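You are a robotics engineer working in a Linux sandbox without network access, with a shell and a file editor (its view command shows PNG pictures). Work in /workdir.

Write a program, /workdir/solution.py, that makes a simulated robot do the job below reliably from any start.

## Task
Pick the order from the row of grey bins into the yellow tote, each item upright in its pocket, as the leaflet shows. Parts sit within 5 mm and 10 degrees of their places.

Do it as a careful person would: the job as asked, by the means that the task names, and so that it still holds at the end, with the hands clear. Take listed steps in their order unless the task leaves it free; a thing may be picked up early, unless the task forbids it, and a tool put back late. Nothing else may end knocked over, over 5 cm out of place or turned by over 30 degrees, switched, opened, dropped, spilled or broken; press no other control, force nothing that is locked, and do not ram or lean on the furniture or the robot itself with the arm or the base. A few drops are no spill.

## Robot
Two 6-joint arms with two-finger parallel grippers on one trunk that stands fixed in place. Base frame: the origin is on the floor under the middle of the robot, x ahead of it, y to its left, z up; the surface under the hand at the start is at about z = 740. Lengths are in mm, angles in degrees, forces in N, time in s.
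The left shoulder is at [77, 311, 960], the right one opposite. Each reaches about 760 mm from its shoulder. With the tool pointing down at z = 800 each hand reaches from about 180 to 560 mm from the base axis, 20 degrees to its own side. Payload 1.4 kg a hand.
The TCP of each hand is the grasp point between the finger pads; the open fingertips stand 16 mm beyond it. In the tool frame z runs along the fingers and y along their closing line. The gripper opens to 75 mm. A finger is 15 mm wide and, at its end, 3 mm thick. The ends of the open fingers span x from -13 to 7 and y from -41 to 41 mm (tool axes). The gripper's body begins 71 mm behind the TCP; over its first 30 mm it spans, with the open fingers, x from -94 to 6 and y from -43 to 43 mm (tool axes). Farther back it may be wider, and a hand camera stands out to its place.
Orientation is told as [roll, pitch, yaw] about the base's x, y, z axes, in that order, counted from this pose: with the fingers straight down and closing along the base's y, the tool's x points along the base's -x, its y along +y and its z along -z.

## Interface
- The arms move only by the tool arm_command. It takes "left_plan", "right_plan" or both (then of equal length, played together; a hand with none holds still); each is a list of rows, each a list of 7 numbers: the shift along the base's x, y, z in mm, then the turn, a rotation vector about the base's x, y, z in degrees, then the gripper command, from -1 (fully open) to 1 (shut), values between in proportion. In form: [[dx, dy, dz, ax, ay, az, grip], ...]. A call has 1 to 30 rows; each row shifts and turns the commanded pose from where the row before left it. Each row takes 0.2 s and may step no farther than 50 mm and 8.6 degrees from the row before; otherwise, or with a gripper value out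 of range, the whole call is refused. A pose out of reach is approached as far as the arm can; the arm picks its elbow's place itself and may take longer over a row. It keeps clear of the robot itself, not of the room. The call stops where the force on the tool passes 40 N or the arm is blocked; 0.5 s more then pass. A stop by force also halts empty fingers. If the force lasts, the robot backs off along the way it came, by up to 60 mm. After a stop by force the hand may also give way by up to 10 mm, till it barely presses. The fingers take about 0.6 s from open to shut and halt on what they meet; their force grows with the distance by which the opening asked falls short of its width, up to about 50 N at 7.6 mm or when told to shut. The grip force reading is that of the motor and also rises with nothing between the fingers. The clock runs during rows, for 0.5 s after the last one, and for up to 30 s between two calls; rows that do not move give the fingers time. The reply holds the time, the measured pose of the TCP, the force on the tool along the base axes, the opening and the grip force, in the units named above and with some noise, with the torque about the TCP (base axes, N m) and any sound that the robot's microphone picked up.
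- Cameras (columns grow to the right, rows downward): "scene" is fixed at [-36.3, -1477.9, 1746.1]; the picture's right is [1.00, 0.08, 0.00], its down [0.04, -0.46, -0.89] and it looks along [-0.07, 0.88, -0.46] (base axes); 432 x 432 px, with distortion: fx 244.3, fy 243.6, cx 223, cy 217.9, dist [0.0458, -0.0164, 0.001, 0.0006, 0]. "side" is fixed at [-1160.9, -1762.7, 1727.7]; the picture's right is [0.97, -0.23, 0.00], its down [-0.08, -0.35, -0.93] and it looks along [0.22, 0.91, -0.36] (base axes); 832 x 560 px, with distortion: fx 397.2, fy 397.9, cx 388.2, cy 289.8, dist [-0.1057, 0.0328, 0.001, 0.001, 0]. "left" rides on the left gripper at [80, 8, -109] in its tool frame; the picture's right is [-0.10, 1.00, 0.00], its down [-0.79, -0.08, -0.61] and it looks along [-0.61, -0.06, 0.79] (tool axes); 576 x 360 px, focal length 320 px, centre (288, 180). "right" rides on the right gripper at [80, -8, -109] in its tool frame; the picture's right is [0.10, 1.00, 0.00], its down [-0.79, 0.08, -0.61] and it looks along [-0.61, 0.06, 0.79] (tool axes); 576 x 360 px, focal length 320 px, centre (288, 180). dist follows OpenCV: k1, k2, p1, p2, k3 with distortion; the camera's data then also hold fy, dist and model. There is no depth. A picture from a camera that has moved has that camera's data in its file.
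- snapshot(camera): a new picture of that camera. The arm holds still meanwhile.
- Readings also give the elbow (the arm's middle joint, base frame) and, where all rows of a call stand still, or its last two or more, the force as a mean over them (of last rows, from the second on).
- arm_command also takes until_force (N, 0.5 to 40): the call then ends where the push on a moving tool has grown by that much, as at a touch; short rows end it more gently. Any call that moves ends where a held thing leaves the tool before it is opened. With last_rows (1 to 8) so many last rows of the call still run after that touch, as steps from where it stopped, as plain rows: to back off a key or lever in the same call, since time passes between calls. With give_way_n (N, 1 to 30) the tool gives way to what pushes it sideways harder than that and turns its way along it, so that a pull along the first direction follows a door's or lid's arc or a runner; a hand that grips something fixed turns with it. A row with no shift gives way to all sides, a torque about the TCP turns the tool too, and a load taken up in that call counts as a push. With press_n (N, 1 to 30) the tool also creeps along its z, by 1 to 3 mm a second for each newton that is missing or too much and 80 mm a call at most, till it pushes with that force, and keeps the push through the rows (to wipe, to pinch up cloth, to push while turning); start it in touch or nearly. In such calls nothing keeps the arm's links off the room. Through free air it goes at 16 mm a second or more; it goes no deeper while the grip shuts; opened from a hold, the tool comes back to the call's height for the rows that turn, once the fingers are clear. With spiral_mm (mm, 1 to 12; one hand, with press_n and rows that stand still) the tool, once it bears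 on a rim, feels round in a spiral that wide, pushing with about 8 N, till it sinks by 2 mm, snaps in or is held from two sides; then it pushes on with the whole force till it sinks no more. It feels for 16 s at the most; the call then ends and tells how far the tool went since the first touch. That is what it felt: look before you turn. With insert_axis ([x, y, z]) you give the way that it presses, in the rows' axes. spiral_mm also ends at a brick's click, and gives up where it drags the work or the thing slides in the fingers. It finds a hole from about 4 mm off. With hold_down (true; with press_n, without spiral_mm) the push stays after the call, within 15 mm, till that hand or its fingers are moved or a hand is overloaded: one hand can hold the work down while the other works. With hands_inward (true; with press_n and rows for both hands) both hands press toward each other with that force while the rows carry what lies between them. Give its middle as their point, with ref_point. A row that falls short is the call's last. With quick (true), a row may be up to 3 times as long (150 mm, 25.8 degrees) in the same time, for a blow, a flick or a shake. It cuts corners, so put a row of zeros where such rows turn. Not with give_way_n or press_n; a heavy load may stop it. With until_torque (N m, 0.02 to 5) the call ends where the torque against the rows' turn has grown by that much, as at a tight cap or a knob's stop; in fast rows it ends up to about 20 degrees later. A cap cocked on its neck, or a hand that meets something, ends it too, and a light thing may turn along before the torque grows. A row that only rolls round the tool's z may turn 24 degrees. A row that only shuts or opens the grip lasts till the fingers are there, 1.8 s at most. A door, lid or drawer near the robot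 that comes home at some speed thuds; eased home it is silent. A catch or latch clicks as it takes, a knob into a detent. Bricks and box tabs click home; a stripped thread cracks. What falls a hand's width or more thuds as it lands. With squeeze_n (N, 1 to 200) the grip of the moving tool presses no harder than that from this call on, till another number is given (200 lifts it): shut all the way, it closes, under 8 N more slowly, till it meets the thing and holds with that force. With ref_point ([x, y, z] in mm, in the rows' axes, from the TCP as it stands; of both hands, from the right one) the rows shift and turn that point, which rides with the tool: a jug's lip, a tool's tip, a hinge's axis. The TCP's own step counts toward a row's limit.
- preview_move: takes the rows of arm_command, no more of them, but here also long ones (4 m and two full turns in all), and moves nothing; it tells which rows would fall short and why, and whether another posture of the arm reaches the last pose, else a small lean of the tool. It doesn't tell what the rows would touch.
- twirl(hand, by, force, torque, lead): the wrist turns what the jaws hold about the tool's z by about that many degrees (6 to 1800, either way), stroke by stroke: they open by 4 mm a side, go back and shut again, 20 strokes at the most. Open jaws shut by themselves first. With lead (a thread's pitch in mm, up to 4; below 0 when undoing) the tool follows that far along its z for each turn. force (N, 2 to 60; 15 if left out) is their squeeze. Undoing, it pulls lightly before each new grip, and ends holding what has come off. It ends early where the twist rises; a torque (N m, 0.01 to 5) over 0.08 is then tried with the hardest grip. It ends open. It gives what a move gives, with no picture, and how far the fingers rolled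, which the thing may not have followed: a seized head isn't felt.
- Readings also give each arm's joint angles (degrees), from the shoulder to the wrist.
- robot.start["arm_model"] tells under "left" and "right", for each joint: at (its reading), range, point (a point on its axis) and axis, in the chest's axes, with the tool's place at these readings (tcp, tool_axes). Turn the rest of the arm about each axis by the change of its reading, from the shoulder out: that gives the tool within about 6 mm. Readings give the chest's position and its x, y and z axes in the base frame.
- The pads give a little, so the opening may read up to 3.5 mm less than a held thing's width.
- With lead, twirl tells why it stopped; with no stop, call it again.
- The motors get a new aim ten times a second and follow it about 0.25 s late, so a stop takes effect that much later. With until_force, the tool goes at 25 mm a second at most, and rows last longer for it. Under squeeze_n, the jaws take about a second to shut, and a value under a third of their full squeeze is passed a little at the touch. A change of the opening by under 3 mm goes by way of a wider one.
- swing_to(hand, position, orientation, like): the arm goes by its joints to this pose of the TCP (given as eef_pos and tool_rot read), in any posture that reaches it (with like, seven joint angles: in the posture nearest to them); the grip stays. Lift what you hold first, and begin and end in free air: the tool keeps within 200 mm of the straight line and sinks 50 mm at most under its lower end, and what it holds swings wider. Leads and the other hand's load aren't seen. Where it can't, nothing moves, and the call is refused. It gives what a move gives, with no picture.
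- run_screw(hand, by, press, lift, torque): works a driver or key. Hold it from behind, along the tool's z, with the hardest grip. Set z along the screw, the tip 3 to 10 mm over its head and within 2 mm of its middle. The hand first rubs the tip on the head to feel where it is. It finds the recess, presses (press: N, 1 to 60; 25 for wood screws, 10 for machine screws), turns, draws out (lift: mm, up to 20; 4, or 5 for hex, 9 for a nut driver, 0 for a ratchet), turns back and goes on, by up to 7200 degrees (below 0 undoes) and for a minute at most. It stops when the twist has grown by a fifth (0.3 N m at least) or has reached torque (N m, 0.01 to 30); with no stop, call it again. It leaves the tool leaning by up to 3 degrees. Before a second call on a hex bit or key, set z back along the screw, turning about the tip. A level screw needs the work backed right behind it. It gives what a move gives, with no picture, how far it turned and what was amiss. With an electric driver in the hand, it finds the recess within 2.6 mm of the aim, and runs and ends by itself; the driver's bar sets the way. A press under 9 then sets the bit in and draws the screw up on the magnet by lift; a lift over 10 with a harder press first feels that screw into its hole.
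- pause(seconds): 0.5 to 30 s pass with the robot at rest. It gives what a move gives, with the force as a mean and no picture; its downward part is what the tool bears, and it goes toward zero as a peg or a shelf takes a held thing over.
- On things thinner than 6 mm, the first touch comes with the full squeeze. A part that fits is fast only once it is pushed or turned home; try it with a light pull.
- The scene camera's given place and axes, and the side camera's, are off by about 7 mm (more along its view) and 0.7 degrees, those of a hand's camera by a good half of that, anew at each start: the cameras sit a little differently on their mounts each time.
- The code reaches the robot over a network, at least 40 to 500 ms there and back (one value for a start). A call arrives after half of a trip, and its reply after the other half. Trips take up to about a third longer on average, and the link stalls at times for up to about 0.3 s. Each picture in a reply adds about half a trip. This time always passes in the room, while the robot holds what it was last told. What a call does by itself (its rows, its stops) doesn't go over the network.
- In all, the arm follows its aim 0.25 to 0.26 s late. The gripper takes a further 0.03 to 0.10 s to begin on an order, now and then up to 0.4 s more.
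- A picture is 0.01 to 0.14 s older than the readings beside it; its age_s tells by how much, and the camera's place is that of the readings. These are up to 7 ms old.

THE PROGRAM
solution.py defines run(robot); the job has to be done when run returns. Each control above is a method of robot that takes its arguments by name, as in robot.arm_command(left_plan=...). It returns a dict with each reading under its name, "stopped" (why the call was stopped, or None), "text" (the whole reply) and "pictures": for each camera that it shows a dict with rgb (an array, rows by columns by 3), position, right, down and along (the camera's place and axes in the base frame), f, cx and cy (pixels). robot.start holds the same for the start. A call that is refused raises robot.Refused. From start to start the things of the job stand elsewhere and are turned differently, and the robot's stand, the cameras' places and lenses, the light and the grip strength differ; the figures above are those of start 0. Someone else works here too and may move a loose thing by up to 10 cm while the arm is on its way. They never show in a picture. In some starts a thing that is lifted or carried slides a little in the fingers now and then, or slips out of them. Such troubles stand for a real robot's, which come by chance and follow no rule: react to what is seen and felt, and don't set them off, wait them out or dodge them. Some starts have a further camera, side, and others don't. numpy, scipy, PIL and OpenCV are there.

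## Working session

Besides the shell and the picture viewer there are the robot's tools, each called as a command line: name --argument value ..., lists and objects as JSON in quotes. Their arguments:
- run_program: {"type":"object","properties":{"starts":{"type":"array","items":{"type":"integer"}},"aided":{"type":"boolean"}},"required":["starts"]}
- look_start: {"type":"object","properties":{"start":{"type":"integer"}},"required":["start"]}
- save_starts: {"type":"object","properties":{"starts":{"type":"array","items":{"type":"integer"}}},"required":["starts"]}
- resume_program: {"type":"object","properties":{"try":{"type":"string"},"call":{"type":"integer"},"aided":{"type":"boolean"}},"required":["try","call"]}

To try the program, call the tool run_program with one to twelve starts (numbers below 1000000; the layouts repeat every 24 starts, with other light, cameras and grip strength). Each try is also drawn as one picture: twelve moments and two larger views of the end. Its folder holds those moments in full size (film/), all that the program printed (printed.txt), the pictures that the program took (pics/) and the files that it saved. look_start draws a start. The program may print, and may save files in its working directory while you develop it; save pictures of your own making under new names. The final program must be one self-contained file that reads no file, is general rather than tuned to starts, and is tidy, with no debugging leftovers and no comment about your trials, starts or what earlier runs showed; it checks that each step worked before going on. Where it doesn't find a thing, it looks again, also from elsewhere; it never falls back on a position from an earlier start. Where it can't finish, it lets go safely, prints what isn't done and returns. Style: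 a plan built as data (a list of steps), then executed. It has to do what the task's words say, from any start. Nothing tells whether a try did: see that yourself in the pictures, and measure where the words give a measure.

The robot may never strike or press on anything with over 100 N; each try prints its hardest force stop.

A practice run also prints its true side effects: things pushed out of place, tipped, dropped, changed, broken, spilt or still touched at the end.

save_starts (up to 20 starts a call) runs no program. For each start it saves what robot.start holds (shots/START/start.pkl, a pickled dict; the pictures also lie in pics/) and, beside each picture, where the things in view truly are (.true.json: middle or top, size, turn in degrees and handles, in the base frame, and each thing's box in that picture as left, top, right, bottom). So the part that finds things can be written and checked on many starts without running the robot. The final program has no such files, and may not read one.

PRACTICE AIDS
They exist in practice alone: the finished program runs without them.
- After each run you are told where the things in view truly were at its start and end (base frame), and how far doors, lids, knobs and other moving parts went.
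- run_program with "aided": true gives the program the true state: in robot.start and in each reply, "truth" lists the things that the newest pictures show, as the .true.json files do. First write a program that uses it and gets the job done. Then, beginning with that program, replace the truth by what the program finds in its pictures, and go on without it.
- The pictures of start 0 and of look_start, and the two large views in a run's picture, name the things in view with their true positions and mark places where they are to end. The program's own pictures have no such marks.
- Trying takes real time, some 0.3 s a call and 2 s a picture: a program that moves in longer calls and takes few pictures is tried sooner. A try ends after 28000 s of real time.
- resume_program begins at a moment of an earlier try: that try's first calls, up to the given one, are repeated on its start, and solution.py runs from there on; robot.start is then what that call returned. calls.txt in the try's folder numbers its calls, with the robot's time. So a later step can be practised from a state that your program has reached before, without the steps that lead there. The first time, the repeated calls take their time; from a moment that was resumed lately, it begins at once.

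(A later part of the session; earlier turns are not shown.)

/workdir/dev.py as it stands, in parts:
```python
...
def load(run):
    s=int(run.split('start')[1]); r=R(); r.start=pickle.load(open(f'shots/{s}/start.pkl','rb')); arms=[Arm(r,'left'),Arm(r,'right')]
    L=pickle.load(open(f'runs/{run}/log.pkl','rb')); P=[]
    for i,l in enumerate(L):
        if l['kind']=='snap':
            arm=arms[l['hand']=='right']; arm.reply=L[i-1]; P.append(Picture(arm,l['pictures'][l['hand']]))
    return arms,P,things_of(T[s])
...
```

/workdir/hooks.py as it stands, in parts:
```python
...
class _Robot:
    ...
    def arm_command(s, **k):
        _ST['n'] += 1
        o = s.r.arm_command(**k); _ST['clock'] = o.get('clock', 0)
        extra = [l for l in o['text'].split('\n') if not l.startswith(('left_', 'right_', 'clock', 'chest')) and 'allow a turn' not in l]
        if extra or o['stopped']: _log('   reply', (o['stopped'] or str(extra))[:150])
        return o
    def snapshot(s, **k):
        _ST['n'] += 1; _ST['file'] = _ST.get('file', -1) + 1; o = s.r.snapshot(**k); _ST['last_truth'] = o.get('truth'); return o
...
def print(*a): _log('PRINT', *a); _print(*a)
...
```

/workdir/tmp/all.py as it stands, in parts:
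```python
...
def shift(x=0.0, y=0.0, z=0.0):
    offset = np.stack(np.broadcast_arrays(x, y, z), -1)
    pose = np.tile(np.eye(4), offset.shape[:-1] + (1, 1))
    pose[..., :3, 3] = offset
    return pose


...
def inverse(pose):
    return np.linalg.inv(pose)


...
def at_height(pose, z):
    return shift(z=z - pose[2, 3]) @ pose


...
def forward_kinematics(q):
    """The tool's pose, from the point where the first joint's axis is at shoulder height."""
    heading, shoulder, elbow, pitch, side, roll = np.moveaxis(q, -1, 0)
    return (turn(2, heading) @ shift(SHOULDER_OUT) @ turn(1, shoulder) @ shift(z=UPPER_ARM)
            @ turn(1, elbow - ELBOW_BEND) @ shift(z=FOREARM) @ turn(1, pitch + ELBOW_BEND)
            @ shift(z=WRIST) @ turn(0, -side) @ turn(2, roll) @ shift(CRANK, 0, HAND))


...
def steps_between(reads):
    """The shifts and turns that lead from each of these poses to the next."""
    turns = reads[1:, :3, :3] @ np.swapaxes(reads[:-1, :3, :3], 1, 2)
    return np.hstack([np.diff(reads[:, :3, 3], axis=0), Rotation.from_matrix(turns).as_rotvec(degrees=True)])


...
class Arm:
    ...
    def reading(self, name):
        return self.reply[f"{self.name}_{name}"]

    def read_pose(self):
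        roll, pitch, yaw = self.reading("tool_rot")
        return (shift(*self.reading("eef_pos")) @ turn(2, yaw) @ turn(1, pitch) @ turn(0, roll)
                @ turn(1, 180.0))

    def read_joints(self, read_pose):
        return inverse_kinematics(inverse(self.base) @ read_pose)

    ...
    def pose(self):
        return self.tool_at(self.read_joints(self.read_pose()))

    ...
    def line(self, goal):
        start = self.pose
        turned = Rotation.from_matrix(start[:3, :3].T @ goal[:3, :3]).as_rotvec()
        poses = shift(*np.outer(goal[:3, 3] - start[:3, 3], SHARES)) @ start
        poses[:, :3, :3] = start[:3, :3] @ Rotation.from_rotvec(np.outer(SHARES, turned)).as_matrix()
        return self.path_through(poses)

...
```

```bash
cd /workdir && cat src/e_job.py
```

```text
# ---------------------------------------------------------------------------------------------
# The steps
# ---------------------------------------------------------------------------------------------

# Views of the whole table: inward heading, distance from the first joint's axis, height, lean.
SURVEY_VIEWS = ((-35, 280, 1020, 6), (-15, 380, 1020, 14), (-8, 240, 1000, 0),
                (10, 380, 1020, 14), (18, 260, 1000, 0), (42, 300, 1010, 5))
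# Views of the tote, to calibrate on: distance short of its middle, height, lean, inward twist.
TOTE_VIEWS = ((130, 935, 12, -20), (90, 905, 30, 10), (130, 895, 45, -20), (200, 910, 58, 0))

ANYWHERE_NEAR = np.array([30, 30, 20, 5, 5, 5.0])
TOTE_SPREAD = np.array([15, 15, 1.5, 0.3, 0.3, 4])
CLOSE_SPREAD = np.array([3, 3, 2, 0.3, 0.3, 0.5])
AIM_SPREAD = np.array([5, 5, 1.5, 0.3, 0.3, 3])
POCKET_SPREAD = np.array([5, 5, 4.5, 2, 2, 3])
EASY_REACH = 7.0                # the cost of a pocket up to which the tote stays where it is
MOST_PULL = 45.0
TRIES = 5


class Job:
    """What is known of the table, and the steps that change it."""

    def __init__(self, robot):
        self.arms = [Arm(robot, "left"), Arm(robot, "right")]
        self.tote = None
        self.tote_home = None
        self.surface = None
        self.world = []
        self.asides = cycle((0.0, 9.0, -8.0))

    def without(self, thing):
        return [other for other in self.world if other is not thing]

    def loose(self, kind):
        return [thing for thing in self.world if thing.kind is kind and not thing.pocket]

    def empty_pockets(self, kind):
        """The farthest comes first, as the hand has to reach over the nearer ones."""
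        filled = {thing.pocket for thing in self.world}
        pockets = [pocket for pocket, its_kind in POCKETS.items() if its_kind is kind and pocket not in filled]
        return sorted(pockets, key=lambda pocket: -pocket_pose(self.tote.pose, pocket)[0, 3])

    def place_tote(self, pose):
        self.tote.pose = pose
        for thing in self.world:
            if thing.pocket:
                thing.pose = pocket_pose(pose, thing.pocket)

    def park(self, arms):
        for arm in arms:
            inward, *rest = SURVEY_VIEWS[0]
            goal = arm.polar_pose(-arm.side * inward, *rest)
            if apart(arm.pose, goal) > 30:
                arm.travel(goal)

    def make_way_for(self, arm):
        self.park([other for other in self.arms if other is not arm])

    def nearer_arm(self, xy):
        """The arm that is nearer to a place, with the other one out of its way."""
        arm = min(self.arms, key=lambda arm: arm.bearing(xy)[1])
        self.make_way_for(arm)
        arm.rise()
        return arm

    # ----- Looking -----

    def sweep(self):
        """Pictures of the whole table from both hands, each time from other headings."""
        pictures, aside = [], next(self.asides)
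        for arm in self.arms:
            self.make_way_for(arm)
            arm.rise()
            arm.opening = 0.0
            for inward, *rest in SURVEY_VIEWS:
                arm.travel(arm.polar_pose(-arm.side * (inward + aside), *rest))
                pictures.append(arm.look())
        return pictures

    def tote_view(self, arm, back, z, lean, twist):
        heading, distance = arm.bearing(self.tote.xy)
        poses = np.array([arm.polar_pose(heading, distance - back - more, z, lean, -arm.side * twist)
                          for more in range(0, 250, 5)])
        return poses[np.minimum(arm.joint_room(poses), 6.0).argmax()]

    def calibrate_arm(self, arm, sightings, fingers):
        """Add this arm's views of the tote and of its fingers to the sightings, and calibrate."""
        self.make_way_for(arm)
        arm.opening = FULL_OPENING
        for view in TOTE_VIEWS:
            arm.travel(self.tote_view(arm, *view))
            picture = arm.look()
            fingers += sight_fingers(picture)
            if any(sighting.picture.arm is arm for sighting in sightings):
                fit = trace(picture, self.tote, [], ANYWHERE_NEAR, 25)
            else:
                tilts = [(roll, pitch) for roll in range(-6, 7, 3) for pitch in range(-6, 10, 3)]
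                _, pose = spot_tote(picture, tilts, self.tote.xy)
                fit = max((trace(picture, Thing(TOTE, pose @ turn(2, flip)), [], ANYWHERE_NEAR, 10)
                           for flip in (0, 180)), key=lambda fit: fit.match)
                if fit.match < 0.8 or sightings and abs(wrap(yaw_of(fit.pose) - self.tote.yaw)) > 20:
                    raise Failure(f"the {arm.name} camera does not make out the tote")
                if not sightings:
                    self.tote.pose = standing(*fit.pose[:2, 3], TABLE, yaw_of(fit.pose))
            if fit.match > 0.7 and len(fit.sighting.points) > 100:
                sightings.append(fit.sighting)
                calibrate(self.arms, self.tote, sightings, fingers)

    def get_bearings(self):
        """Find the tote, calibrate both arms on it, and find what else stands on the table."""
        pictures = self.sweep()
        score, pose = max(map(spot_tote, pictures), key=lambda spotted: spotted[0])
        if score < 0.15:
            raise Failure("the tote is not to be seen")
        self.tote, sightings = Thing(TOTE, pose), []
        fingers = [sighting for arm in self.arms for sighting in sight_fingers(arm.first_picture)]
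        for arm in reversed(self.arms):
            self.calibrate_arm(arm, sightings, fingers)
        for picture in pictures:
            fit = trace(picture, self.tote, [], ANYWHERE_NEAR, 15)
            if fit.match > 0.8 and len(fit.sighting.points) > 120:
                sightings.append(fit.sighting)
        calibrate(self.arms, self.tote, sightings, fingers)
        errors = [np.median(abs(misses(sighting, inverse(sighting.picture.camera) @ self.tote.pose)))
                  for sighting in sightings]
        if max(errors) > 1.5:
            raise Failure("the views of the tote do not agree")
        self.tote_home = self.tote.xy.copy()
        self.take_stock(pictures)
        corners = [carry(thing.pose, outline(thing.kind, 20.0)[0])[:, :2] for thing in self.world]
        self.surface = cv2.convexHull(np.concatenate(corners).astype(np.float32))

    def take_stock(self, pictures):
        """Find the bins, and all goods that are not in their pockets yet."""
        self.world = [self.tote] + [thing for thing in self.world if thing.pocket]
        self.world += find_bins(pictures, self.tote)
        wanted = {**{kind: len(self.empty_pockets(kind)) for kind in ORDERED_GOODS}, **dict.fromkeys(OTHER_GOODS, 1)}
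        self.world += find_goods(wanted, pictures, self.world)

    def look_at_tote(self):
        arm = self.nearer_arm(self.tote.xy)
        arm.travel(arm.view_of(self.tote.pose[:3, 3]))
        self.find_tote(arm.look())

    def look_again(self):
        pictures = self.sweep()
        self.look_at_tote()
        self.take_stock(pictures)

    def count_goods(self):
        """Everything that the order needs has to be found before the hands go among the goods."""
        for looks_left in (2, 1, 0):
            missing = [kind.name for kind in ORDERED_GOODS if len(self.loose(kind)) < len(self.empty_pockets(kind))]
            if not missing:
                return
            if looks_left:
                self.look_again()
        raise Failure("not found: " + ", ".join(missing))

    def in_the_way(self, picture):
        """What may hide something in a picture: the things on the table, and the load."""
        load = picture.arm.load
        return self.world + ([Thing(load.thing.kind, picture.tool @ inverse(load.hold))] if load else [])

    def find_tote(self, picture):
        """Bring the tote's place up to date; it may have been moved."""
        known = standing(*self.tote.xy, TABLE, self.tote.yaw)
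        self.place_tote(known)
        fit = trace(picture, self.tote, self.in_the_way(picture), TOTE_SPREAD, 10)
        if fit.match < 0.7:
            _, pose = spot_tote(picture, around=self.tote.xy)
            if pose is not None:
                self.place_tote(pose @ turn(2, 180.0 * (abs(wrap(yaw_of(pose) - self.tote.yaw)) > 90)))
                fit = max(fit, trace(picture, self.tote, self.in_the_way(picture), TOTE_SPREAD, 15),
                          key=lambda fit: fit.match)
        self.place_tote(fit.pose if fit.match > 0.6 else known)
        if fit.match <= 0.6:
            raise Failure("the tote does not show well enough")

    def refresh(self, pictures, around):
        """Bring the loose goods around a place up to date; gives those that were seen."""
        near = [thing for kind in ORDERED_GOODS for thing in self.loose(kind)
                if np.linalg.norm(thing.xy - around) < 150]
        wanted = {kind: sum(thing.kind is kind for thing in near) for kind in ORDERED_GOODS if self.empty_pockets(kind)}
        found = find_goods(wanted, pictures, [thing for thing in self.world if thing not in near], around, 185.0)
        ways = np.array([[min(apart(thing.pose, other.pose), 125.0) if thing.kind is other.kind else 125.0
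                          for other in found] for thing in near]).reshape(len(near), len(found))
        seen = []
        for row, column in zip(*linear_sum_assignment(np.sqrt(ways))):
            if ways[row, column] < 125:
                near[row].pose = found[column].pose
                seen.append(near[row])
        self.world += [other for other in found if not any(other.pose is thing.pose for thing in seen)]
        return seen

    def find_again(self, thing):
        """Look at a thing and its neighbours, as they may have been moved."""
        arm, pictures = self.nearer_arm(thing.xy), []
        arm.opening = FULL_OPENING
        for twist, higher in ((0.0, 0.0), (25.0, 40.0), (-25.0, 40.0)):
            arm.travel(shift(z=higher) @ arm.view_of(thing.pose[:3, 3] + 70 * UP, twist, higher / 4))
            pictures.append(arm.look())
            if thing in self.refresh(pictures, thing.xy.copy()):
                return
        self.world.remove(thing)
        raise Failure(f"the {thing.kind.name} is no longer where it was")

    @staticmethod
    def has_slid(arm, picture):
        """Whether the load has slid in the fingers; if so, the hold is brought up to date."""
        load = arm.load
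        hold, match, moved = follow_slide(picture, load.thing.kind, load.imprint, load.hold)
        if match > 0.4 and moved > 3.0:
            load.hold = hold
            return True
        return False

    def sits_right(self, thing, picture):
        fit = trace(picture, thing, self.world, POCKET_SPREAD, 10)
        return fit.match > 0.3 and apart(middle_of(Thing(thing.kind, fit.pose)), middle_of(thing)) < 10

    # ----- Deciding -----

    def insert_costs(self, kind, pockets, obstacles):
        poses = np.array([pocket_pose(self.tote.pose, pocket) for pocket in pockets])
        return grip_costs(self.arms, kind, poses, obstacles, "insert")

    def hardest_pocket(self):
        """The cost of the hardest pocket, as they are filled in their turn."""
        obstacles, costs = [self.tote], []
        for kind in ORDERED_GOODS:
            for pocket in self.empty_pockets(kind):
                costs.append(self.insert_costs(kind, [pocket], obstacles).min())
                obstacles.append(Thing(kind, pocket_pose(self.tote.pose, pocket)))
        return max(costs)

    def onward_costs(self, kind, pocket, obstacles):
        """Free spots to change the grip at, and the cost of going on from each to the pocket."""
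        insert = self.insert_costs(kind, [pocket], obstacles)[0]
        spots = free_spots(kind, self.surface, obstacles)
        easiest = insert <= np.sort(insert, axis=None)[7]
        onward = grip_costs(self.arms, kind, spots, obstacles, "take", easiest & np.isfinite(insert)) + insert
        onward = onward.min((1, 2))
        best = np.argsort(onward)[:np.clip(np.isfinite(onward).sum(), 1, 200)]
        return spots[best], onward[best]

    def choose_thing(self, kind):
        """The thing for the next pocket, such that the rest of its kind have good ways too."""
        things, pockets = self.loose(kind), self.empty_pockets(kind)
        takes = [grip_costs(self.arms, kind, thing.pose[None], self.without(thing), "take")[0] for thing in things]
        costs = np.array([[min((take + insert).min(), take.min() + insert.min() + REGRIP_COST, 1e3)
                           for take in takes] for insert in self.insert_costs(kind, pockets, self.world)])
        costs[0] *= 1.5
        rows, columns = linear_sum_assignment(costs[:len(things)])
        return things[columns[0]], pockets[rows[0]]

    def choose_grip(self, thing, pocket):
        """The arm and the grip that bring the thing into the pocket, or else to a spot on the way."""
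        kind, others = thing.kind, self.without(thing)
        take = grip_costs(self.arms, kind, thing.pose[None], others, "take")[0]
        insert = self.insert_costs(kind, [pocket], others)[0]
        costs = take + insert
        if costs.min() > take.min() + insert.min() + REGRIP_COST:
            spots, onward = self.onward_costs(kind, pocket, others)
            wanted = np.isfinite(take) & [grip.depth == 25 and grip.lean % 10 == 0 for grip in grips_for(kind)]
            stand = grip_costs(self.arms, kind, spots, others, "stand", wanted | (take == take.min()))
            costs = np.minimum(costs, take + (stand + onward[:, None, None]).min(0) + REGRIP_COST / 2)
        if not np.isfinite(costs.min()):
            raise Failure(f"there is no way to bring the {kind.name} into its pocket")
        arm, grip = np.unravel_index(costs.argmin(), costs.shape)
        return self.arms[arm], grips_for(kind)[grip], (take + insert)[arm, grip] == costs.min()

    # ----- Drawing the tote within reach -----

    def room_to_pull(self):
        """How much farther the tote may come toward the robot."""
        ways = np.arange(0.0, MOST_PULL, 1.0)
        rims = carry(shift(-ways) @ self.tote.pose, outline(TOTE, 5.0)[0] + 30 * UP)
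        gaps = np.min([solid_distance(thing, rims).min(1) for thing in self.without(self.tote)], 0)
        allowed = np.linalg.norm(self.tote.xy - np.outer(ways, (1, 0)) - self.tote_home, axis=1) < MOST_PULL
        return ways[np.append(allowed & (gaps > 4), False)[1:].argmin()]

    def hook_for(self, arm, way):
        """A stance with the shut fingers on the foam, just inside the tote's near wall."""
        frame = standing(*self.tote.xy, TABLE + FOAM_TOP, wrap(self.tote.yaw + 90, 180))
        along, twist, lean = np.mgrid[90:161:10.0, -30:46:15.0, 10:46:2.0].reshape(3, -1)
        inside = 3.0 + (TOTE.height - FOAM_TOP) * np.tan(np.radians(lean))
        tools = (frame @ tool_pose(inside - TOTE_INSIDE[1], along * arm.side, 0.0, -twist * arm.side, lean)
                 @ shift(-FINGER_FRONT, 0.0, -FINGER_Z[0]))
        costs = lean / 15 + np.max([pose_costs(arm, shift(-part) @ tools, 0.0, self.without(self.tote))
                                    for part in np.linspace(0, way, 4)], 0)
        return Stance(costs.min(), tools[costs.argmin()], 0.0, 0.0)

    def pull_tote(self, hooks, way):
        self.park(self.arms)
        for arm, hook in zip(self.arms, hooks):
            arm.opening = hook.opening
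            arm.travel(shift(z=HOVER) @ hook.tool)
            arm.settle(shift(z=15.0) @ hook.tool)
            arm.feel_to(shift(z=-1.0) @ hook.tool)
        goals = [shift(-way) @ arm.pose for arm in self.arms]
        for _ in range(2):
            play(self.arms, [arm.line(goal) for arm, goal in zip(self.arms, goals)], until_force=TOUCHES[-1])
        for offset in (shift(8.0, 0.0, 3.0), shift(z=HOVER)):
            play(self.arms, [arm.line(offset @ arm.pose) for arm in self.arms])
        self.place_tote(shift(2.0 - way) @ self.tote.pose)

    def draw_tote_near(self):
        """Pull the tote a little toward the robot, if some pocket is hard to reach."""
        for _ in range(3):
            way = self.room_to_pull()
            hooks = [self.hook_for(arm, way) for arm in self.arms]
            if self.hardest_pocket() < EASY_REACH or way < 5 or any(np.isinf(hook.cost) for hook in hooks):
                return
            self.pull_tote(hooks, way)
            self.look_at_tote()

    # ----- Handling the goods -----

    def aim_at(self, arm, thing, tool):
        """Hover over a stance at a thing until the pictures agree; gives the thing's pose as seen."""
        seen, relative = thing.pose, inverse(thing.pose) @ tool
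        height = max(tool[2, 3] + HOVER, thing.pose[2, 3] + thing.kind.height + 24)
        arm.travel(at_height(tool, height))
        for _ in range(3):
            fit = trace(arm.look(), Thing(thing.kind, seen), self.without(thing), AIM_SPREAD, 20)
            if fit.match < 0.35 or np.linalg.norm(fit.pose[:2, 3] - thing.xy) > 14:
                break
            before, seen = seen, standing(*fit.pose[:3, 3], yaw_of(fit.pose))
            arm.settle(at_height(seen @ relative, height), 1.5)
            if np.linalg.norm(seen[:2, 3] - before[:2, 3]) < 4:
                return seen
        raise Failure(f"the {thing.kind.name} is not where it was seen")

    def take(self, arm, thing, grip):
        kind, others = thing.kind, self.without(thing)
        hold, width = hold_of(kind, grip), width_in(kind, grip)
        plan = stance(arm, kind, thing.pose, hold, width, others, "take")
        self.make_way_for(arm)
        arm.rise()
        arm.opening = plan.opening
        arm.misgivings.append(plan.tool)
        goal = self.aim_at(arm, thing, plan.tool) @ inverse(thing.pose) @ plan.tool
        if arm.feel_to(goal) > 7.0:
            raise Failure(f"the hand met something on its way to the {kind.name}")
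        arm.settle(goal, 1.2)
        arm.set_fingers(0.0)
        if not -4.0 < arm.reading("width") - width < 0.5:
            arm.set_fingers(plan.opening)
            raise Failure(f"the fingers did not close on the {kind.name}")
        arm.misgivings.pop()
        hold = hold @ inverse(nudge(six_of(inverse(arm.pose) @ goal) * (1, 0, 1, 0, 1, 0)))
        picture = arm.look()
        arm.load = Load(thing, hold, width, imprint_of(picture, Thing(kind, picture.tool @ inverse(hold)), others))
        self.world.remove(thing)
        arm.rise()

    def bring_over(self, arm, poses, purpose, costs=0.0):
        """Hold the load upright above the best of these poses, planning anew if it slides.

        Gives the stance and a picture from there, or None if this hold doesn't allow any.
        """
        load = arm.load
        for _ in range(4):
            plans = stances(arm, load.thing.kind, poses, load.hold[None], load.width, self.world, purpose)
            totals = plans.cost[:, 0] + costs
            if not np.isfinite(totals.min()):
                break
            plan = Stance(*(part[totals.argmin(), 0] for part in plans))
            arm.travel(shift(z=HOVER + 4 - plan.rise) @ plan.tool)
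            picture = arm.look()
            if not self.has_slid(arm, picture):
                return plan, picture
        return None

    def let_go(self, arm, opening):
        """Open the fingers and draw back a little; gives the thing, where it was left."""
        load, arm.load = arm.load, None
        load.thing.pose = arm.pose @ inverse(load.hold)
        load.thing.pose = grounded(load.thing, self.world)
        self.world.append(load.thing)
        arm.set_fingers(opening)
        return load.thing

    def stand_aside(self, arm, pocket):
        """Stand the load on a free spot, if possible one from which the pocket can be reached."""
        kind = arm.load.thing.kind
        arm.rise()
        self.has_slid(arm, arm.look())
        spots, onward = self.onward_costs(kind, pocket, self.world)
        arrival = (self.bring_over(arm, spots, "stand", onward)
                   or self.bring_over(arm, free_spots(kind, self.surface, self.world), "stand"))
        if not arrival:
            raise Failure(f"there is no free spot for the {kind.name}")
        plan, _ = arrival
        arm.settle(shift(z=14.0) @ plan.tool, 1.5)
        if arm.feel_to(shift(z=-4.0) @ plan.tool) > 14.0:
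            arm.misgivings.append(plan.tool)
            raise Failure(f"the {kind.name} met something as it was put down")
        self.let_go(arm, plan.opening)
        arm.rise()

    def lower_into(self, arm, plan, picture):
        """Lower the load from above a pocket; tells whether it went in."""
        seat, tote = inverse(self.tote.pose) @ plan.tool, self.tote
        for looks_left in (1, 0):
            fit = trace(picture, tote, self.in_the_way(picture), CLOSE_SPREAD, 8)
            before, tote = tote, Thing(TOTE, fit.pose if fit.match > 0.7 else tote.pose)
            goal = tote.pose @ seat
            arm.settle(shift(z=HOVER - 4 - plan.rise) @ goal)
            if apart(before.pose @ seat, goal) < 4 or not looks_left:
                break
            picture = arm.look()
        depth = FOAM_TOP - POCKET_FLOOR - plan.rise
        arm.feel_to(shift(z=depth - 9.0) @ goal)
        arm.feel_to(at_height(arm.pose, goal[2, 3] - 1.5))
        return arm.pose[2, 3] - goal[2, 3] < 0.35 * depth + 1.0

    def insert(self, arm, pocket):
        """Put the load into the pocket; gives the thing, or None if this grip doesn't do."""
        middle = (pocket_pose(self.tote.pose, pocket)[:3, 3] + self.tote.pose[:3, 3]) / 2
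        arm.travel(arm.view_of(middle + 30 * UP, least_lean=10.0))
        picture = arm.look()
        self.has_slid(arm, picture)
        self.find_tote(picture)
        for _ in range(2):
            arrival = self.bring_over(arm, pocket_pose(self.tote.pose, pocket)[None], "insert")
            if not arrival:
                break
            if self.lower_into(arm, *arrival):
                thing = self.let_go(arm, arrival[0].opening)
                thing.pose, thing.pocket = pocket_pose(self.tote.pose, pocket), pocket
                arm.go(arm.line(shift(z=HOVER + 5) @ arm.pose))
                return thing
            arm.rise()
        return None

    def check_pocket(self, arm, thing):
        """See from close by, or else from above, that a thing stands in its pocket."""
        for twist in (0.0, 25.0, None):
            if self.sits_right(thing, arm.look()):
                return
            if twist is not None:
                arm.travel(arm.view_of(thing.pose[:3, 3] + 70 * UP, twist, 10.0))
        self.world.remove(thing)
        raise Failure(f"the {thing.kind.name} does not stand in its pocket")

    def fill(self, kind):
        """Bring one thing of this kind into its pocket, changing the grip on the way if need be."""
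        for _ in range(3):
            if not self.loose(kind):
                self.look_again()
            if not self.loose(kind):
                raise Failure(f"no {kind.name} is to be seen")
            thing, pocket = self.choose_thing(kind)
            self.find_again(thing)
            arm, grip, direct = self.choose_grip(thing, pocket)
            self.take(arm, thing, grip)
            if direct and self.insert(arm, pocket):
                return self.check_pocket(arm, thing)
            self.stand_aside(arm, pocket)
        raise Failure(f"the {kind.name} does not get into its pocket")

    def free_hands(self):
        """Put down whatever is held, and lift the hands."""
        for arm in self.arms:
            if arm.load:
                self.stand_aside(arm, self.empty_pockets(arm.load.thing.kind)[0])
            arm.rise()

    def clear_hands(self):
        self.park(self.arms)


Step = namedtuple("Step", "text action arguments")
LAST_STEP = Step("take the hands clear", Job.clear_hands, ())


def build_plan():
    plan = [Step("find the tote and the goods", Job.get_bearings, ()),
            Step("count the goods", Job.count_goods, ()),
            Step("have the tote within reach", Job.draw_tote_near, ())]
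    for kind, pockets in LEAFLET:
        plan += [Step(f"put {kind.name} {number + 1} into its pocket", Job.fill, (kind,))
                 for number in range(len(pockets))]
    return plan


def carry_out(robot, job, step):
    """Try a step a few times, each with free hands; tells whether it worked."""
    for _ in range(TRIES):
        try:
            job.free_hands()
            step.action(job, *step.arguments)
            return True
        except (Failure, robot.Refused) as trouble:
            print(f"{step.text}: {trouble}")
    return False


def run(robot):
    job, plan = Job(robot), build_plan()
    while plan and carry_out(robot, job, plan[0]):
        plan.pop(0)
    if not carry_out(robot, job, LAST_STEP):
        plan.append(LAST_STEP)
    for step in plan:
        print(f"Not done: {step.text}")
```

```bash
cd /workdir; cat x1.py mkexp.py dev.py ed.py judge.py lg.sh; ls runs
```

```text
def go(job,robot,arm):
    def report(tag,k=4):
        for i in range(k):
            o=robot.snapshot(camera='left'); m=(arm.pose@inverse(arm.load.hold)@shift(z=43))
            t=min((t for t in o['truth'] if 'vitamin' in t['name']),key=lambda t:np.linalg.norm(t['centre']-m[:3,3]))
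            print(tag,'model',m[:3,3],'%.0f'%tilt_of(m),'true-model',t['centre']-m[:3,3],t['tilt'],[(b['centre'],b['tilt']) for b in o['truth'] if 'fairy' in b['name'] and b['centre'][0]>480])
    report('rest',1)
    path=arm.arc(tool_pose(546.5,354.8,CARRY_HEIGHT,12,55))
    print(arm.read_joints(path)[::12].round())
    play([arm],[path[:17]]); print('read-cmd',arm.read_pose()[:3,3]-path[16,:3,3]); report('third',5)
    play([arm],[path[16:25]]); print('read-cmd',arm.read_pose()[:3,3]-path[24,:3,3]); report('half',3)
# mkexp.py RUN PIC body.py : solution.py = src + state of that picture + body (defines go(job, robot))
import sys,glob,pickle,numpy as np
run,n=sys.argv[1],int(sys.argv[2]); d=pickle.load(open(f'/workdir/runs/{run}/rec.pkl','rb')); r=d['rec'][n-1]
src=''.join(open(f).read() for f in sorted(glob.glob('/workdir/src/[a-z]_*.py')))
L=lambda a: f'np.array({np.asarray(a).tolist()})'
src+=f'''
np.set_printoptions(precision=1,suppress=True,linewidth=200)
def run(robot):
    KN={{k.name:k for k in (*ORDERED_GOODS,*OTHER_GOODS,BIN,TOTE)}}
    reply=robot.pause(seconds=0.5); job=Job.__new__(Job); job.arms=[]; job.asides=cycle((0.,9.,-8.))
    for name,mount,flaws in (('left',{L(d['mounts']['left'])},{L(d['flaws']['left'])}),('right',{L(d['mounts']['right'])},{L(d['flaws']['right'])})):
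        a=Arm.__new__(Arm); a.robot,a.name,a.side=robot,name,1 if name=='left' else -1; a.base=shift(60.,300.*a.side,960.)
        a.flaws,a.mount,a.reply,a.load,a.keep_out,a.misgivings=flaws,mount,reply,None,0.,[]; a.opening=min(a.reading('width'),75.); job.arms.append(a)
    job.world=[{','.join(f"Thing(KN[{k!r}],{L(p)},{pk})" for k,p,pk in r['world'])}]; job.tote=job.world[0]; job.tote_home=job.tote.xy.copy()
    job.surface=cv2.convexHull(np.concatenate([carry(t.pose,outline(t.kind,20.)[0])[:,:2] for t in job.world]).astype('f4'))
    arm=job.arms[{int(r['arm']=='right')}]
'''
if r['hold']: src+=f"    arm.load=Load(Thing(KN[{r['hold'][0]!r}],np.eye(4)),{L(r['hold'][1])},44.,None); arm.opening=0.\n"
src+='    go(job,robot,arm)\n'+open(sys.argv[3]).read()
open('/workdir/solution.py','w').write(src)
import pickle,sys,time,itertools,glob
_src=''.join(open(f).read() for f in sorted(glob.glob('/workdir/src/[a-z]_*.py')))
open('/workdir/tmp/all.py','w').write(_src)
exec(compile(_src,'/workdir/tmp/all.py','exec'))
np.set_printoptions(linewidth=220,suppress=True,precision=1)
cv2.setNumThreads(1)
T=pickle.load(open('/workdir/tmp/truth.pkl','rb'))
KN={k.name:k for k in(VITAMIN,LIGHTS,MINT,CRAYON,*OTHER_GOODS)}; KN['order tote']=TOTE
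def things_of(tr):
    o=[]
    for t in tr:
        k=BIN if 'pick bin' in t['name'] else KN.get(t['name'])
        if k: o.append(Thing(k,standing(*t['centre'][:2],t['foot_top_z'][0],t['yaw'])))
    return o
class R: pass
def load(run):
    s=int(run.split('start')[1]); r=R(); r.start=pickle.load(open(f'shots/{s}/start.pkl','rb')); arms=[Arm(r,'left'),Arm(r,'right')]
    L=pickle.load(open(f'runs/{run}/log.pkl','rb')); P=[]
    for i,l in enumerate(L):
        if l['kind']=='snap':
            arm=arms[l['hand']=='right']; arm.reply=L[i-1]; P.append(Picture(arm,l['pictures'][l['hand']]))
    return arms,P,things_of(T[s])
def show(p,thing,world,fit,held=False,size=300):
    t=Thing(thing.kind,fit.pose,thing.pocket); pts,px,n=visible_edges(p,t,[w for w in world if w is not thing],held)
    if not len(px): px=p.project(np.array([[0,0,0.],[0,0,86]]),inverse(p.camera)@t.pose)
    c=(px.min(0)+px.max(0))/2; k=size/(np.ptp(px,axis=0).max()+30); M=np.array([[-k,0,size/2+k*c[0]],[0,-k,size/2+k*c[1]]])
    im=cv2.warpAffine(np.clip(p.rgb*1.3,0,255).astype('u1'),M,(size,size),flags=cv2.INTER_CUBIC)
    for q in px: cv2.circle(im,tuple((M@[*q,1]).round().astype(int).tolist()),1,(255,0,255),-1)
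    if fit.sighting:
        for q in fit.sighting.found: cv2.circle(im,tuple((M@[*q,1]).round().astype(int).tolist()),1,(0,255,255),-1)
    cv2.putText(im,f'{fit.match:.2f}',(3,15),0,.5,(255,255,255)); return im
def sheet(ims,cols,path='/workdir/tmp/m.png'):
    ims=list(ims)+[0*ims[0]]*(-len(ims)%cols)
    cv2.imwrite(path,np.vstack([np.hstack(ims[i:i+cols]) for i in range(0,len(ims),cols)])[...,::-1])
import json
def replay(run):
    """Pictures of a hooks run; each has .rec, .world, and its arm has the flaws of that moment."""
    import copy
    d=pickle.load(open(f'/workdir/runs/{run}/rec.pkl','rb')); s=int(run.split('start')[1])
    r=R(); r.start=pickle.load(open('/workdir/shots/0/start.pkl','rb'))
    fs=[f for f in sorted(glob.glob(f'/workdir/runs/{run}/pics/*.png')) if not f.split('/')[-1].startswith('000')]
    arms={n:Arm(r,n) for n in('left','right')}
    for n,a in arms.items(): a.mount=d['mounts'][n]; a.flaws=d['flaws'][n].copy()
    def get(n):
        rec=d['rec'][n-1]; f=fs[rec.get('file',n-1)]; j=json.load(open(f[:-4]+'.json')); j['rgb']=cv2.imread(f)[...,::-1]
        p=Picture(arms[rec['arm']],j); p.joints=rec['joints']; p.opening=rec['opening']; p.rec=rec; p.number=n
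        p.world=[Thing(BIN if k=='bin' else TOTE if k=='tote' else KN[k],pose,pk) for k,pose,pk in rec['world']]
        return p
    get.d=d; get.arms=arms
    return get
def overlay(p,world=None,k=1.0):
    im=np.ascontiguousarray(np.clip(p.rgb*1.3,0,255).astype('u1'))
    for t in world or p.world:
        pts=outline(t.kind,4.0)[0]+t.kind.height*UP; v=inverse(p.camera)@t.pose
        pts=pts[carry(v,pts)[:,2]>20]
        for q in p.project(pts,v):
            if abs(q).max()<2000: cv2.circle(im,tuple(q.round().astype(int).tolist()),1,(255,0,255),-1)
    im=im[::-1,::-1].copy(); cv2.putText(im,str(p.number),(4,16),0,.55,(255,255,0),2)
    return cv2.resize(im,None,fx=k,fy=k,interpolation=cv2.INTER_AREA)
A,B,C,D,E='/workdir/src/a_base.py','/workdir/src/b_arm.py','/workdir/src/c_see.py','/workdir/src/d_plan.py','/workdir/src/e_job.py'
H='/workdir/hooks.py'
def sub(f,a,b):
    s=open(f).read(); assert s.count(a)==1,(f,a,s.count(a)); open(f,'w').write(s.replace(a,b))
def between(f,a,b,new):
    s=open(f).read(); assert s.count(a)==1,(f,a,s.count(a)); i=s.index(a); j=s.index(b,i+1) if b else len(s); open(f,'w').write(s[:i]+new+s[j:])
# judge.py NNN : one summary per try of that run number
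import sys,glob,re,pickle,numpy as np
for d in sorted(glob.glob(f'/workdir/runs/{sys.argv[1]}_*'),key=lambda s:int(s.split('start')[1])):
    try: L=open(d+'/log.txt').read()
    except Exception: print(d,'no log'); continue
    ls=L.split('\n'); rec=pickle.load(open(d+'/rec.pkl','rb'))['rec']
    print('==',d.split('/')[-1],ls[-2][:30],'in',L.count('insert True'),'asides',L.count('] stand_aside'),'shots',L.count('  shots'),'short',L.count('SHORT'),'stops',L.count('stopped in row'))
    for l in ls:
        if 'PRINT' in l or 'Error' in l or 'insert False' in l or 'out of reach' in l: print('  ',l[:160])
    known=[]
    for r in rec:
        for t in r['truth'] or []:
            c=np.array(t['centre'])
            if not any(k[0]==t['name'] and np.linalg.norm(k[1]-c)<2.5 for k in known):
                if r['n']>20 and any(k[0]==t['name'] for k in known) and (c[2]<800 or 'bin' in t['name'] or not r['hold']) and not(t['foot_top_z'][0]==746) and 'leaflet' not in t['name'] and abs(c[1])<700: print('   moved: pic',r['n'],'call',r['call'],'hold' if r['hold'] else '',t['name'],c.round().tolist(),t['yaw'],'tilt',t['tilt'])
                known.append((t['name'],c))
#!/bin/bash
# lg.sh RUN FROM TO [all] : compact log lines between call numbers
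awk -v a=${2:-0} -v b=${3:-9999} '/^\[/{n=substr($0,2,4)+0} n>=a&&n<=b' /workdir/runs/$1/log.txt | { if [ "$4" = all ]; then cat; else grep -v "settle\|stance\|set_fingers\|feel_to near"; fi; } | sed -E 's/ cpu 0\.[0-9]$//; s/  +/ /g; s/\[ /[/g; s/ \]/]/g' | cut -c1-${W:-170}
002_start1
003_start0
005_start0
005_start18
005_start4
006_start0
007_start0
008_start1
008_start10
008_start13
008_start17
008_start2
008_start3
008_start6
008_start8
009_start18
010_start0
011_start0
011_start5
012_start0
012_start18
012_start3
013_start0
014_start0
015_start0
015_start10
015_start13
015_start21
015_start3
015_start4
015_start5
015_start6
016_start17
016_start4
016_start5
016_start8
017_start5
```

```bash
cd /workdir && cat runs/017_start5/printed.txt; cat runs/017_start5/calls.txt | tail -22; cat runs/016_start5/calls.txt | sed -n 60,100p | cut -c1-200
```

```text
rest model [493.7  92.4 918. ] 35 true-model [-17.7  10.6   0. ] 26 [([533.0, 237.0, 785.0], 0)]
[[-23.  52.  37.  77.  -3.   2.]
 [-16.  44.  55.  59.  -1.   0.]
 [ -9.  35.  74.  41.   1.  -1.]
 [ -1.  26.  92.  22.   2.  -2.]
 [  6.  18. 110.   4.   4.  -4.]]
read-cmd [ 0.8 -0.4  3.7]
third model [550.1 169.8 919. ] 23 true-model [-33.1  13.2 -22. ] 18 [([533.0, 237.0, 785.0], 0)]
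third model [550.1 169.8 919. ] 23 true-model [-26.1  11.2 -12. ] 16 [([533.0, 237.0, 785.0], 0)]
third model [550.1 169.8 919. ] 23 true-model [-20.1   9.2  -5. ] 15 [([533.0, 237.0, 785.0], 0)]
third model [550.1 169.8 919. ] 23 true-model [-16.1   8.2   0. ] 14 [([533.0, 237.0, 785.0], 0)]
third model [550.1 169.8 919. ] 23 true-model [-16.1   8.2   0. ] 14 [([533.0, 237.0, 785.0], 0)]
read-cmd [-0.5 -1.9  1.4]
half model [562.2 213.7 915.1] 18 true-model [-16.2   7.3  -2.1] 9 [([533.0, 237.0, 785.0], 0)]
half model [562.2 213.7 915.1] 18 true-model [-16.2   7.3  -2.1] 9 [([533.0, 237.0, 785.0], 0)]
half model [562.2 213.7 915.1] 18 true-model [-16.2   7.3  -2.1] 9 [([533.0, 237.0, 785.0], 0)]
129 152.6 s arm_command
130 155.0 s arm_command
131 155.2 s snapshot
132 155.4 s snapshot
133 155.7 s snapshot
134 156.0 s snapshot
135 156.2 s snapshot
136 156.5 s snapshot
137 157.6 s snapshot
138 157.9 s snapshot
139 159.1 s pause
140 159.3 s snapshot
141 161.0 s arm_command
142 161.2 s snapshot
143 161.4 s snapshot
144 161.7 s snapshot
145 161.9 s snapshot
146 162.1 s snapshot
147 163.5 s arm_command
148 163.6 s snapshot
149 163.9 s snapshot
150 164.1 s snapshot
60 61.5 s arm_command
61 61.7 s snapshot
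62 62.0 s snapshot
63 65.0 s arm_command
64 66.2 s arm_command
65 66.4 s snapshot
66 66.6 s snapshot
67 68.3 s arm_command
68 70.2 s arm_command
69 71.5 s arm_command
70 71.6 s snapshot
71 71.9 s snapshot
72 73.5 s arm_command
73 75.1 s arm_command
74 76.2 s arm_command
75 76.4 s snapshot
76 76.6 s snapshot
77 89.6 s arm_command
78 93.6 s arm_command
79 94.0 s snapshot
80 94.2 s snapshot
81 97.2 s arm_command
82 98.7 s arm_command
83 98.8 s snapshot
84 99.1 s snapshot
85 100.3 s arm_command
86 101.4 s arm_command
87 102.5 s arm_command
88 103.5 s arm_command
89 106.4 s arm_command
90 107.5 s arm_command
91 109.8 s arm_command
92 109.9 s snapshot
93 110.1 s snapshot
94 112.0 s arm_command
95 114.9 s arm_command
96 115.1 s snapshot
97 115.3 s snapshot
98 118.5 s arm_command
99 119.9 s arm_command
100 120.1 s snapshot
```

```bash
cd /workdir && cat > x2.py <<'EOF'
def go(job,robot,arm):
    def err():
        o=robot.snapshot(camera='left'); m=(arm.pose@inverse(arm.load.hold)@shift(z=43))
        t=min((t for t in o['truth'] if 'vitamin' in t['name']),key=lambda t:np.linalg.norm(t['centre']-m[:3,3]))
        return arm.pose[:3,:3].T@(t['centre']-m[:3,3])
    def jmove(q1,n):
        q0=arm.read_joints(arm.read_pose())
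        reads=arm.base@forward_kinematics(q0+np.outer(np.linspace(0,1,n+1),q1-q0))
        rows=[[*r,arm.grip] for r in steps_between(reads).tolist()]
        arm.reply=robot.arm_command(left_plan=rows)
        if arm.reply['stopped']: print(arm.reply['stopped'])
    e0=err(); print('rest',e0)
    arm.go(arm.line(at_height(arm.pose,990.)))
    A=np.array([-5,30,70,65,0,0.]); jmove(A,25); robot.pause(seconds=2); e0=err(); print('A',arm.pose[:3,3],e0)
    def test(tag,dq,n):
        for q in (A+dq,A):
            jmove(q,n); es=[err()-e0 for _ in range(4)]
            print(tag,n,'fwd' if q is not A else 'back','x',[round(e[0]) for e in es],'z',round(es[0][2]),'y',round(es[0][1]),'M',arm.reading('moment'),'F',arm.reading('wrist_force'))
    test('pitch-30',np.array([0,0,0,-30,0,0.]),5)
    test('pitch-30',np.array([0,0,0,-30,0,0.]),8)
    test('pitch-30',np.array([0,0,0,-30,0,0.]),15)
    test('elbow+pitch',np.array([0,-20,40,-40,0,0.]),5)
    test('elbow+pitch',np.array([0,-20,40,-40,0,0.]),10)
    test('elbow',np.array([0,0,-25,0,0,0.]),5)
EOF
grep -n "" runs/016_start5/log.txt | sed -n '/\[13[0-9]/p' | cut -c1-150 | head; python3 - <<'EOF'
import pickle
d=pickle.load(open('/workdir/runs/016_start5/rec.pkl','rb'))
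print([(r['n'],r['call']) for r in d['rec'] if 125<r['call']<145])
EOF
```

```text
61:[136   155]   shots 6
62:[136   155]   SLID pic 30 match 0.45 px 3.1 n 3274 [ 3.2  0.5  1.5 -1.4  9.6  0.8]
63:[136   155]   trace find_tote pic 30 tote match 0.23 n 52 change [-35.6 -10.3  -0.9  -0.    0.    1.7] at [594.5  -9.5 739.1]
64:[136   155]   trace find_tote pic 30 tote match 0.31 n 64 change [28.3 -4.1  0.   0.  -0.  -1.7] at [572.3 -11.9 740. ]
65:[136   155] PRINT put vitamin jar 2 into its pocket: the tote does not show well enough
66:[138   155]   still pic 31 match 0.44 px 0.5 n 3274 [-0.6  2.1  0.5 -5.  -0.4 -4.3]
[(29, 128), (30, 136), (31, 138), (32, 142)]
```

```bash
cd /workdir && python3 mkexp.py 016_start5 31 x2.py && python3 -m py_compile solution.py && echo ok
```

```text
ok
```

resume_program --try "016_start5" --call 138 --aided true

```text
start 5: the program ran to its end; ended at 209 s after 66 calls; force stops 0; side effects: pk jar2 is still touched; picture: runs/018_start5/film.png
truly, at the start (base frame, mm): order tote middle [597.0, -34.0, 762.0], turned -82.0 degrees; mint tin middle [338.0, -61.0, 787.0], turned -97.0 degrees; mint tin middle [415.0, -136.0, 787.0], turned 138.0 degrees; vitamin jar middle [389.0, 280.0, 787.0], turned -89.0 degrees; crayon box middle [386.0, -503.0, 786.0], turned 69.0 degrees; crayon box middle [515.0, -273.0, 786.0], turned 145.0 degrees; vitamin jar middle [321.0, 285.0, 787.0], turned -97.0 degrees; vitamin jar middle [525.0, 446.0, 783.0], turned -145.0 degrees; mint tin middle [407.0, -60.0, 787.0], turned -41.0 degrees; fairy light box middle [533.0, 237.0, 785.0], turned -173.0 degrees; fairy light box middle [339.0, 96.0, 789.0], turned 160.0 degrees; liquorice tin middle [339.0, -147.0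, 787.0], turned -136.0 degrees; zinc jar middle [326.0, 370.0, 787.0], turned -74.0 degrees; third pick bin middle [373.0, -101.0, 772.0], turned -89.0 degrees; fourth pick bin middle [378.0, -350.0, 772.0], turned -90.0 degrees; first pick bin middle [358.0, 327.0, 772.0], turned -94.0 degrees
truly, at the end (base frame, mm): order tote middle [597.0, -34.0, 762.0], turned -82.0 degrees; mint tin middle [338.0, -61.0, 787.0], turned -97.0 degrees; mint tin middle [415.0, -136.0, 787.0], turned 138.0 degrees; vitamin jar middle [389.0, 280.0, 787.0], turned -89.0 degrees; crayon box middle [386.0, -503.0, 786.0], turned 69.0 degrees; crayon box middle [515.0, -273.0, 786.0], turned 145.0 degrees; vitamin jar middle [465.0, 263.0, 952.0], turned -117.0 degrees; vitamin jar middle [629.0, 42.0, 789.0], turned -160.0 degrees; mint tin middle [407.0, -60.0, 787.0], turned -41.0 degrees; fairy light box middle [533.0, 237.0, 785.0], turned -173.0 degrees; fairy light box middle [339.0, 96.0, 789.0], turned 160.0 degrees; first pick bin middle [358.0, 327.0, 772.0], turned -94.0 degrees; chalk box middle [411.0, -395.0, 786.0], turned -86.0 degrees; zinc jar middle [326.0, 370.0, 787.0], turned -74.0 degrees; bulb box middle [411.0, 67.0, 783.0], turned -88.0 degrees; second pick bin middle [378.0, 110.0, 772.0], turned -90.0 degrees
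rest [19.5  2.  -7. ]
A [495.9 254.6 972.8] [16.6  3.1 -4.5]
pitch-30 5 fwd x [-3, -3, -3, -3] z -7 y 2 M [0.0, 0.05, 0.02] F [-2.6, 0.3, -2.7]
pitch-30 5 back x [0, 0, 0, 0] z -1 y 2 M [-0.01, -0.06, 0.0] F [2.4, 0.3, -0.6]
pitch-30 8 fwd x [-3, -3, -3, -3] z -7 y 2 M [0.03, 0.1, 0.01] F [1.2, 0.2, -0.1]
pitch-30 8 back x [-1, -1, -1, -1] z -1 y 2 M [-0.04, -0.06, 0.01] F [-4.5, 1.2, -1.8]
pitch-30 15 fwd x [-2, -2, -2, -2] z -7 y 2 M [-0.03, 0.04, 0.01] F [3.2, -0.5, 0.0]
pitch-30 15 back x [0, 0, 0, 0] z -1 y 0 M [0.0, -0.05, -0.01] F [-4.0, 0.1, -1.9]
elbow+pitch 5 fwd x [0, 0, 0, 0] z -3 y 1 M [0.03, 0.04, 0.02] F [3.6, -0.7, 0.1]
elbow+pitch 5 back x [-1, -1, -1, -1] z -1 y 1 M [0.02, -0.03, -0.02] F [-7.5, 0.9, -3.6]
elbow+pitch 10 fwd x [0, 0, 0, 0] z -3 y 1 M [0.01, 0.03, 0.01] F [4.7, -1.5, -0.3]
elbow+pitch 10 back x [-1, -1, -1, -1] z -1 y 1 M [0.0, -0.03, 0.02] F [-5.0, 0.2, -3.2]
elbow 5 fwd x [-3, -3, -3, -3] z -7 y 3 M [0.01, 0.0, -0.04] F [6.2, -1.9, 3.3]
elbow 5 back x [0, 0, 0, 0] z 0 y 2 M [0.01, 0.0, -0.05] F [2.7, 0.5, 1.8]
```

```bash
cd /workdir && cat > x2.py <<'EOF'
def go(job,robot,arm):
    def err():
        o=robot.snapshot(camera='left'); m=(arm.pose@inverse(arm.load.hold)@shift(z=43))
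        t=min((t for t in o['truth'] if 'vitamin' in t['name']),key=lambda t:np.linalg.norm(t['centre']-m[:3,3]))
        return arm.pose[:3,:3].T@(t['centre']-m[:3,3])
    def jmove(q1,n):
        q0=arm.read_joints(arm.read_pose())
        reads=arm.base@forward_kinematics(q0+np.outer(np.linspace(0,1,n+1),q1-q0))
        rows=[[*r,arm.grip] for r in steps_between(reads).tolist()]
        arm.reply=robot.arm_command(left_plan=rows)
        if arm.reply['stopped']: print(arm.reply['stopped'])
    e0=err(); A=arm.read_joints(arm.read_pose()); print('rest',A,e0,arm.flaws[:10])
    def test(tag,dq,n):
        for q in (A+dq,A):
            jmove(q,n); es=[err()-e0 for _ in range(4)]
            print(tag,n,'fwd' if q is not A else 'back','x',[round(e[0]) for e in es],'z',[round(e[2]) for e in es],'M',arm.reading('moment')[1],'F',arm.reading('wrist_force'),np.array(arm.reading('joint angles'))[[1,3,4]])
    d=np.array([9,-11,24,-24,3,-2.])
    test('same',d,3); test('same',d,5); test('same',d,10); test('same',d,5)
    test('pitch',np.array([0,0,0,-24,0,0.]),5)
    test('pitch',np.array([0,0,0,-10,0,0.]),3)
    test('shoulder',np.array([0,-10,0,0,0,0.]),4)
EOF
python3 mkexp.py 016_start5 31 x2.py && python3 -m py_compile solution.py && echo ok
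```

```text
ok
```

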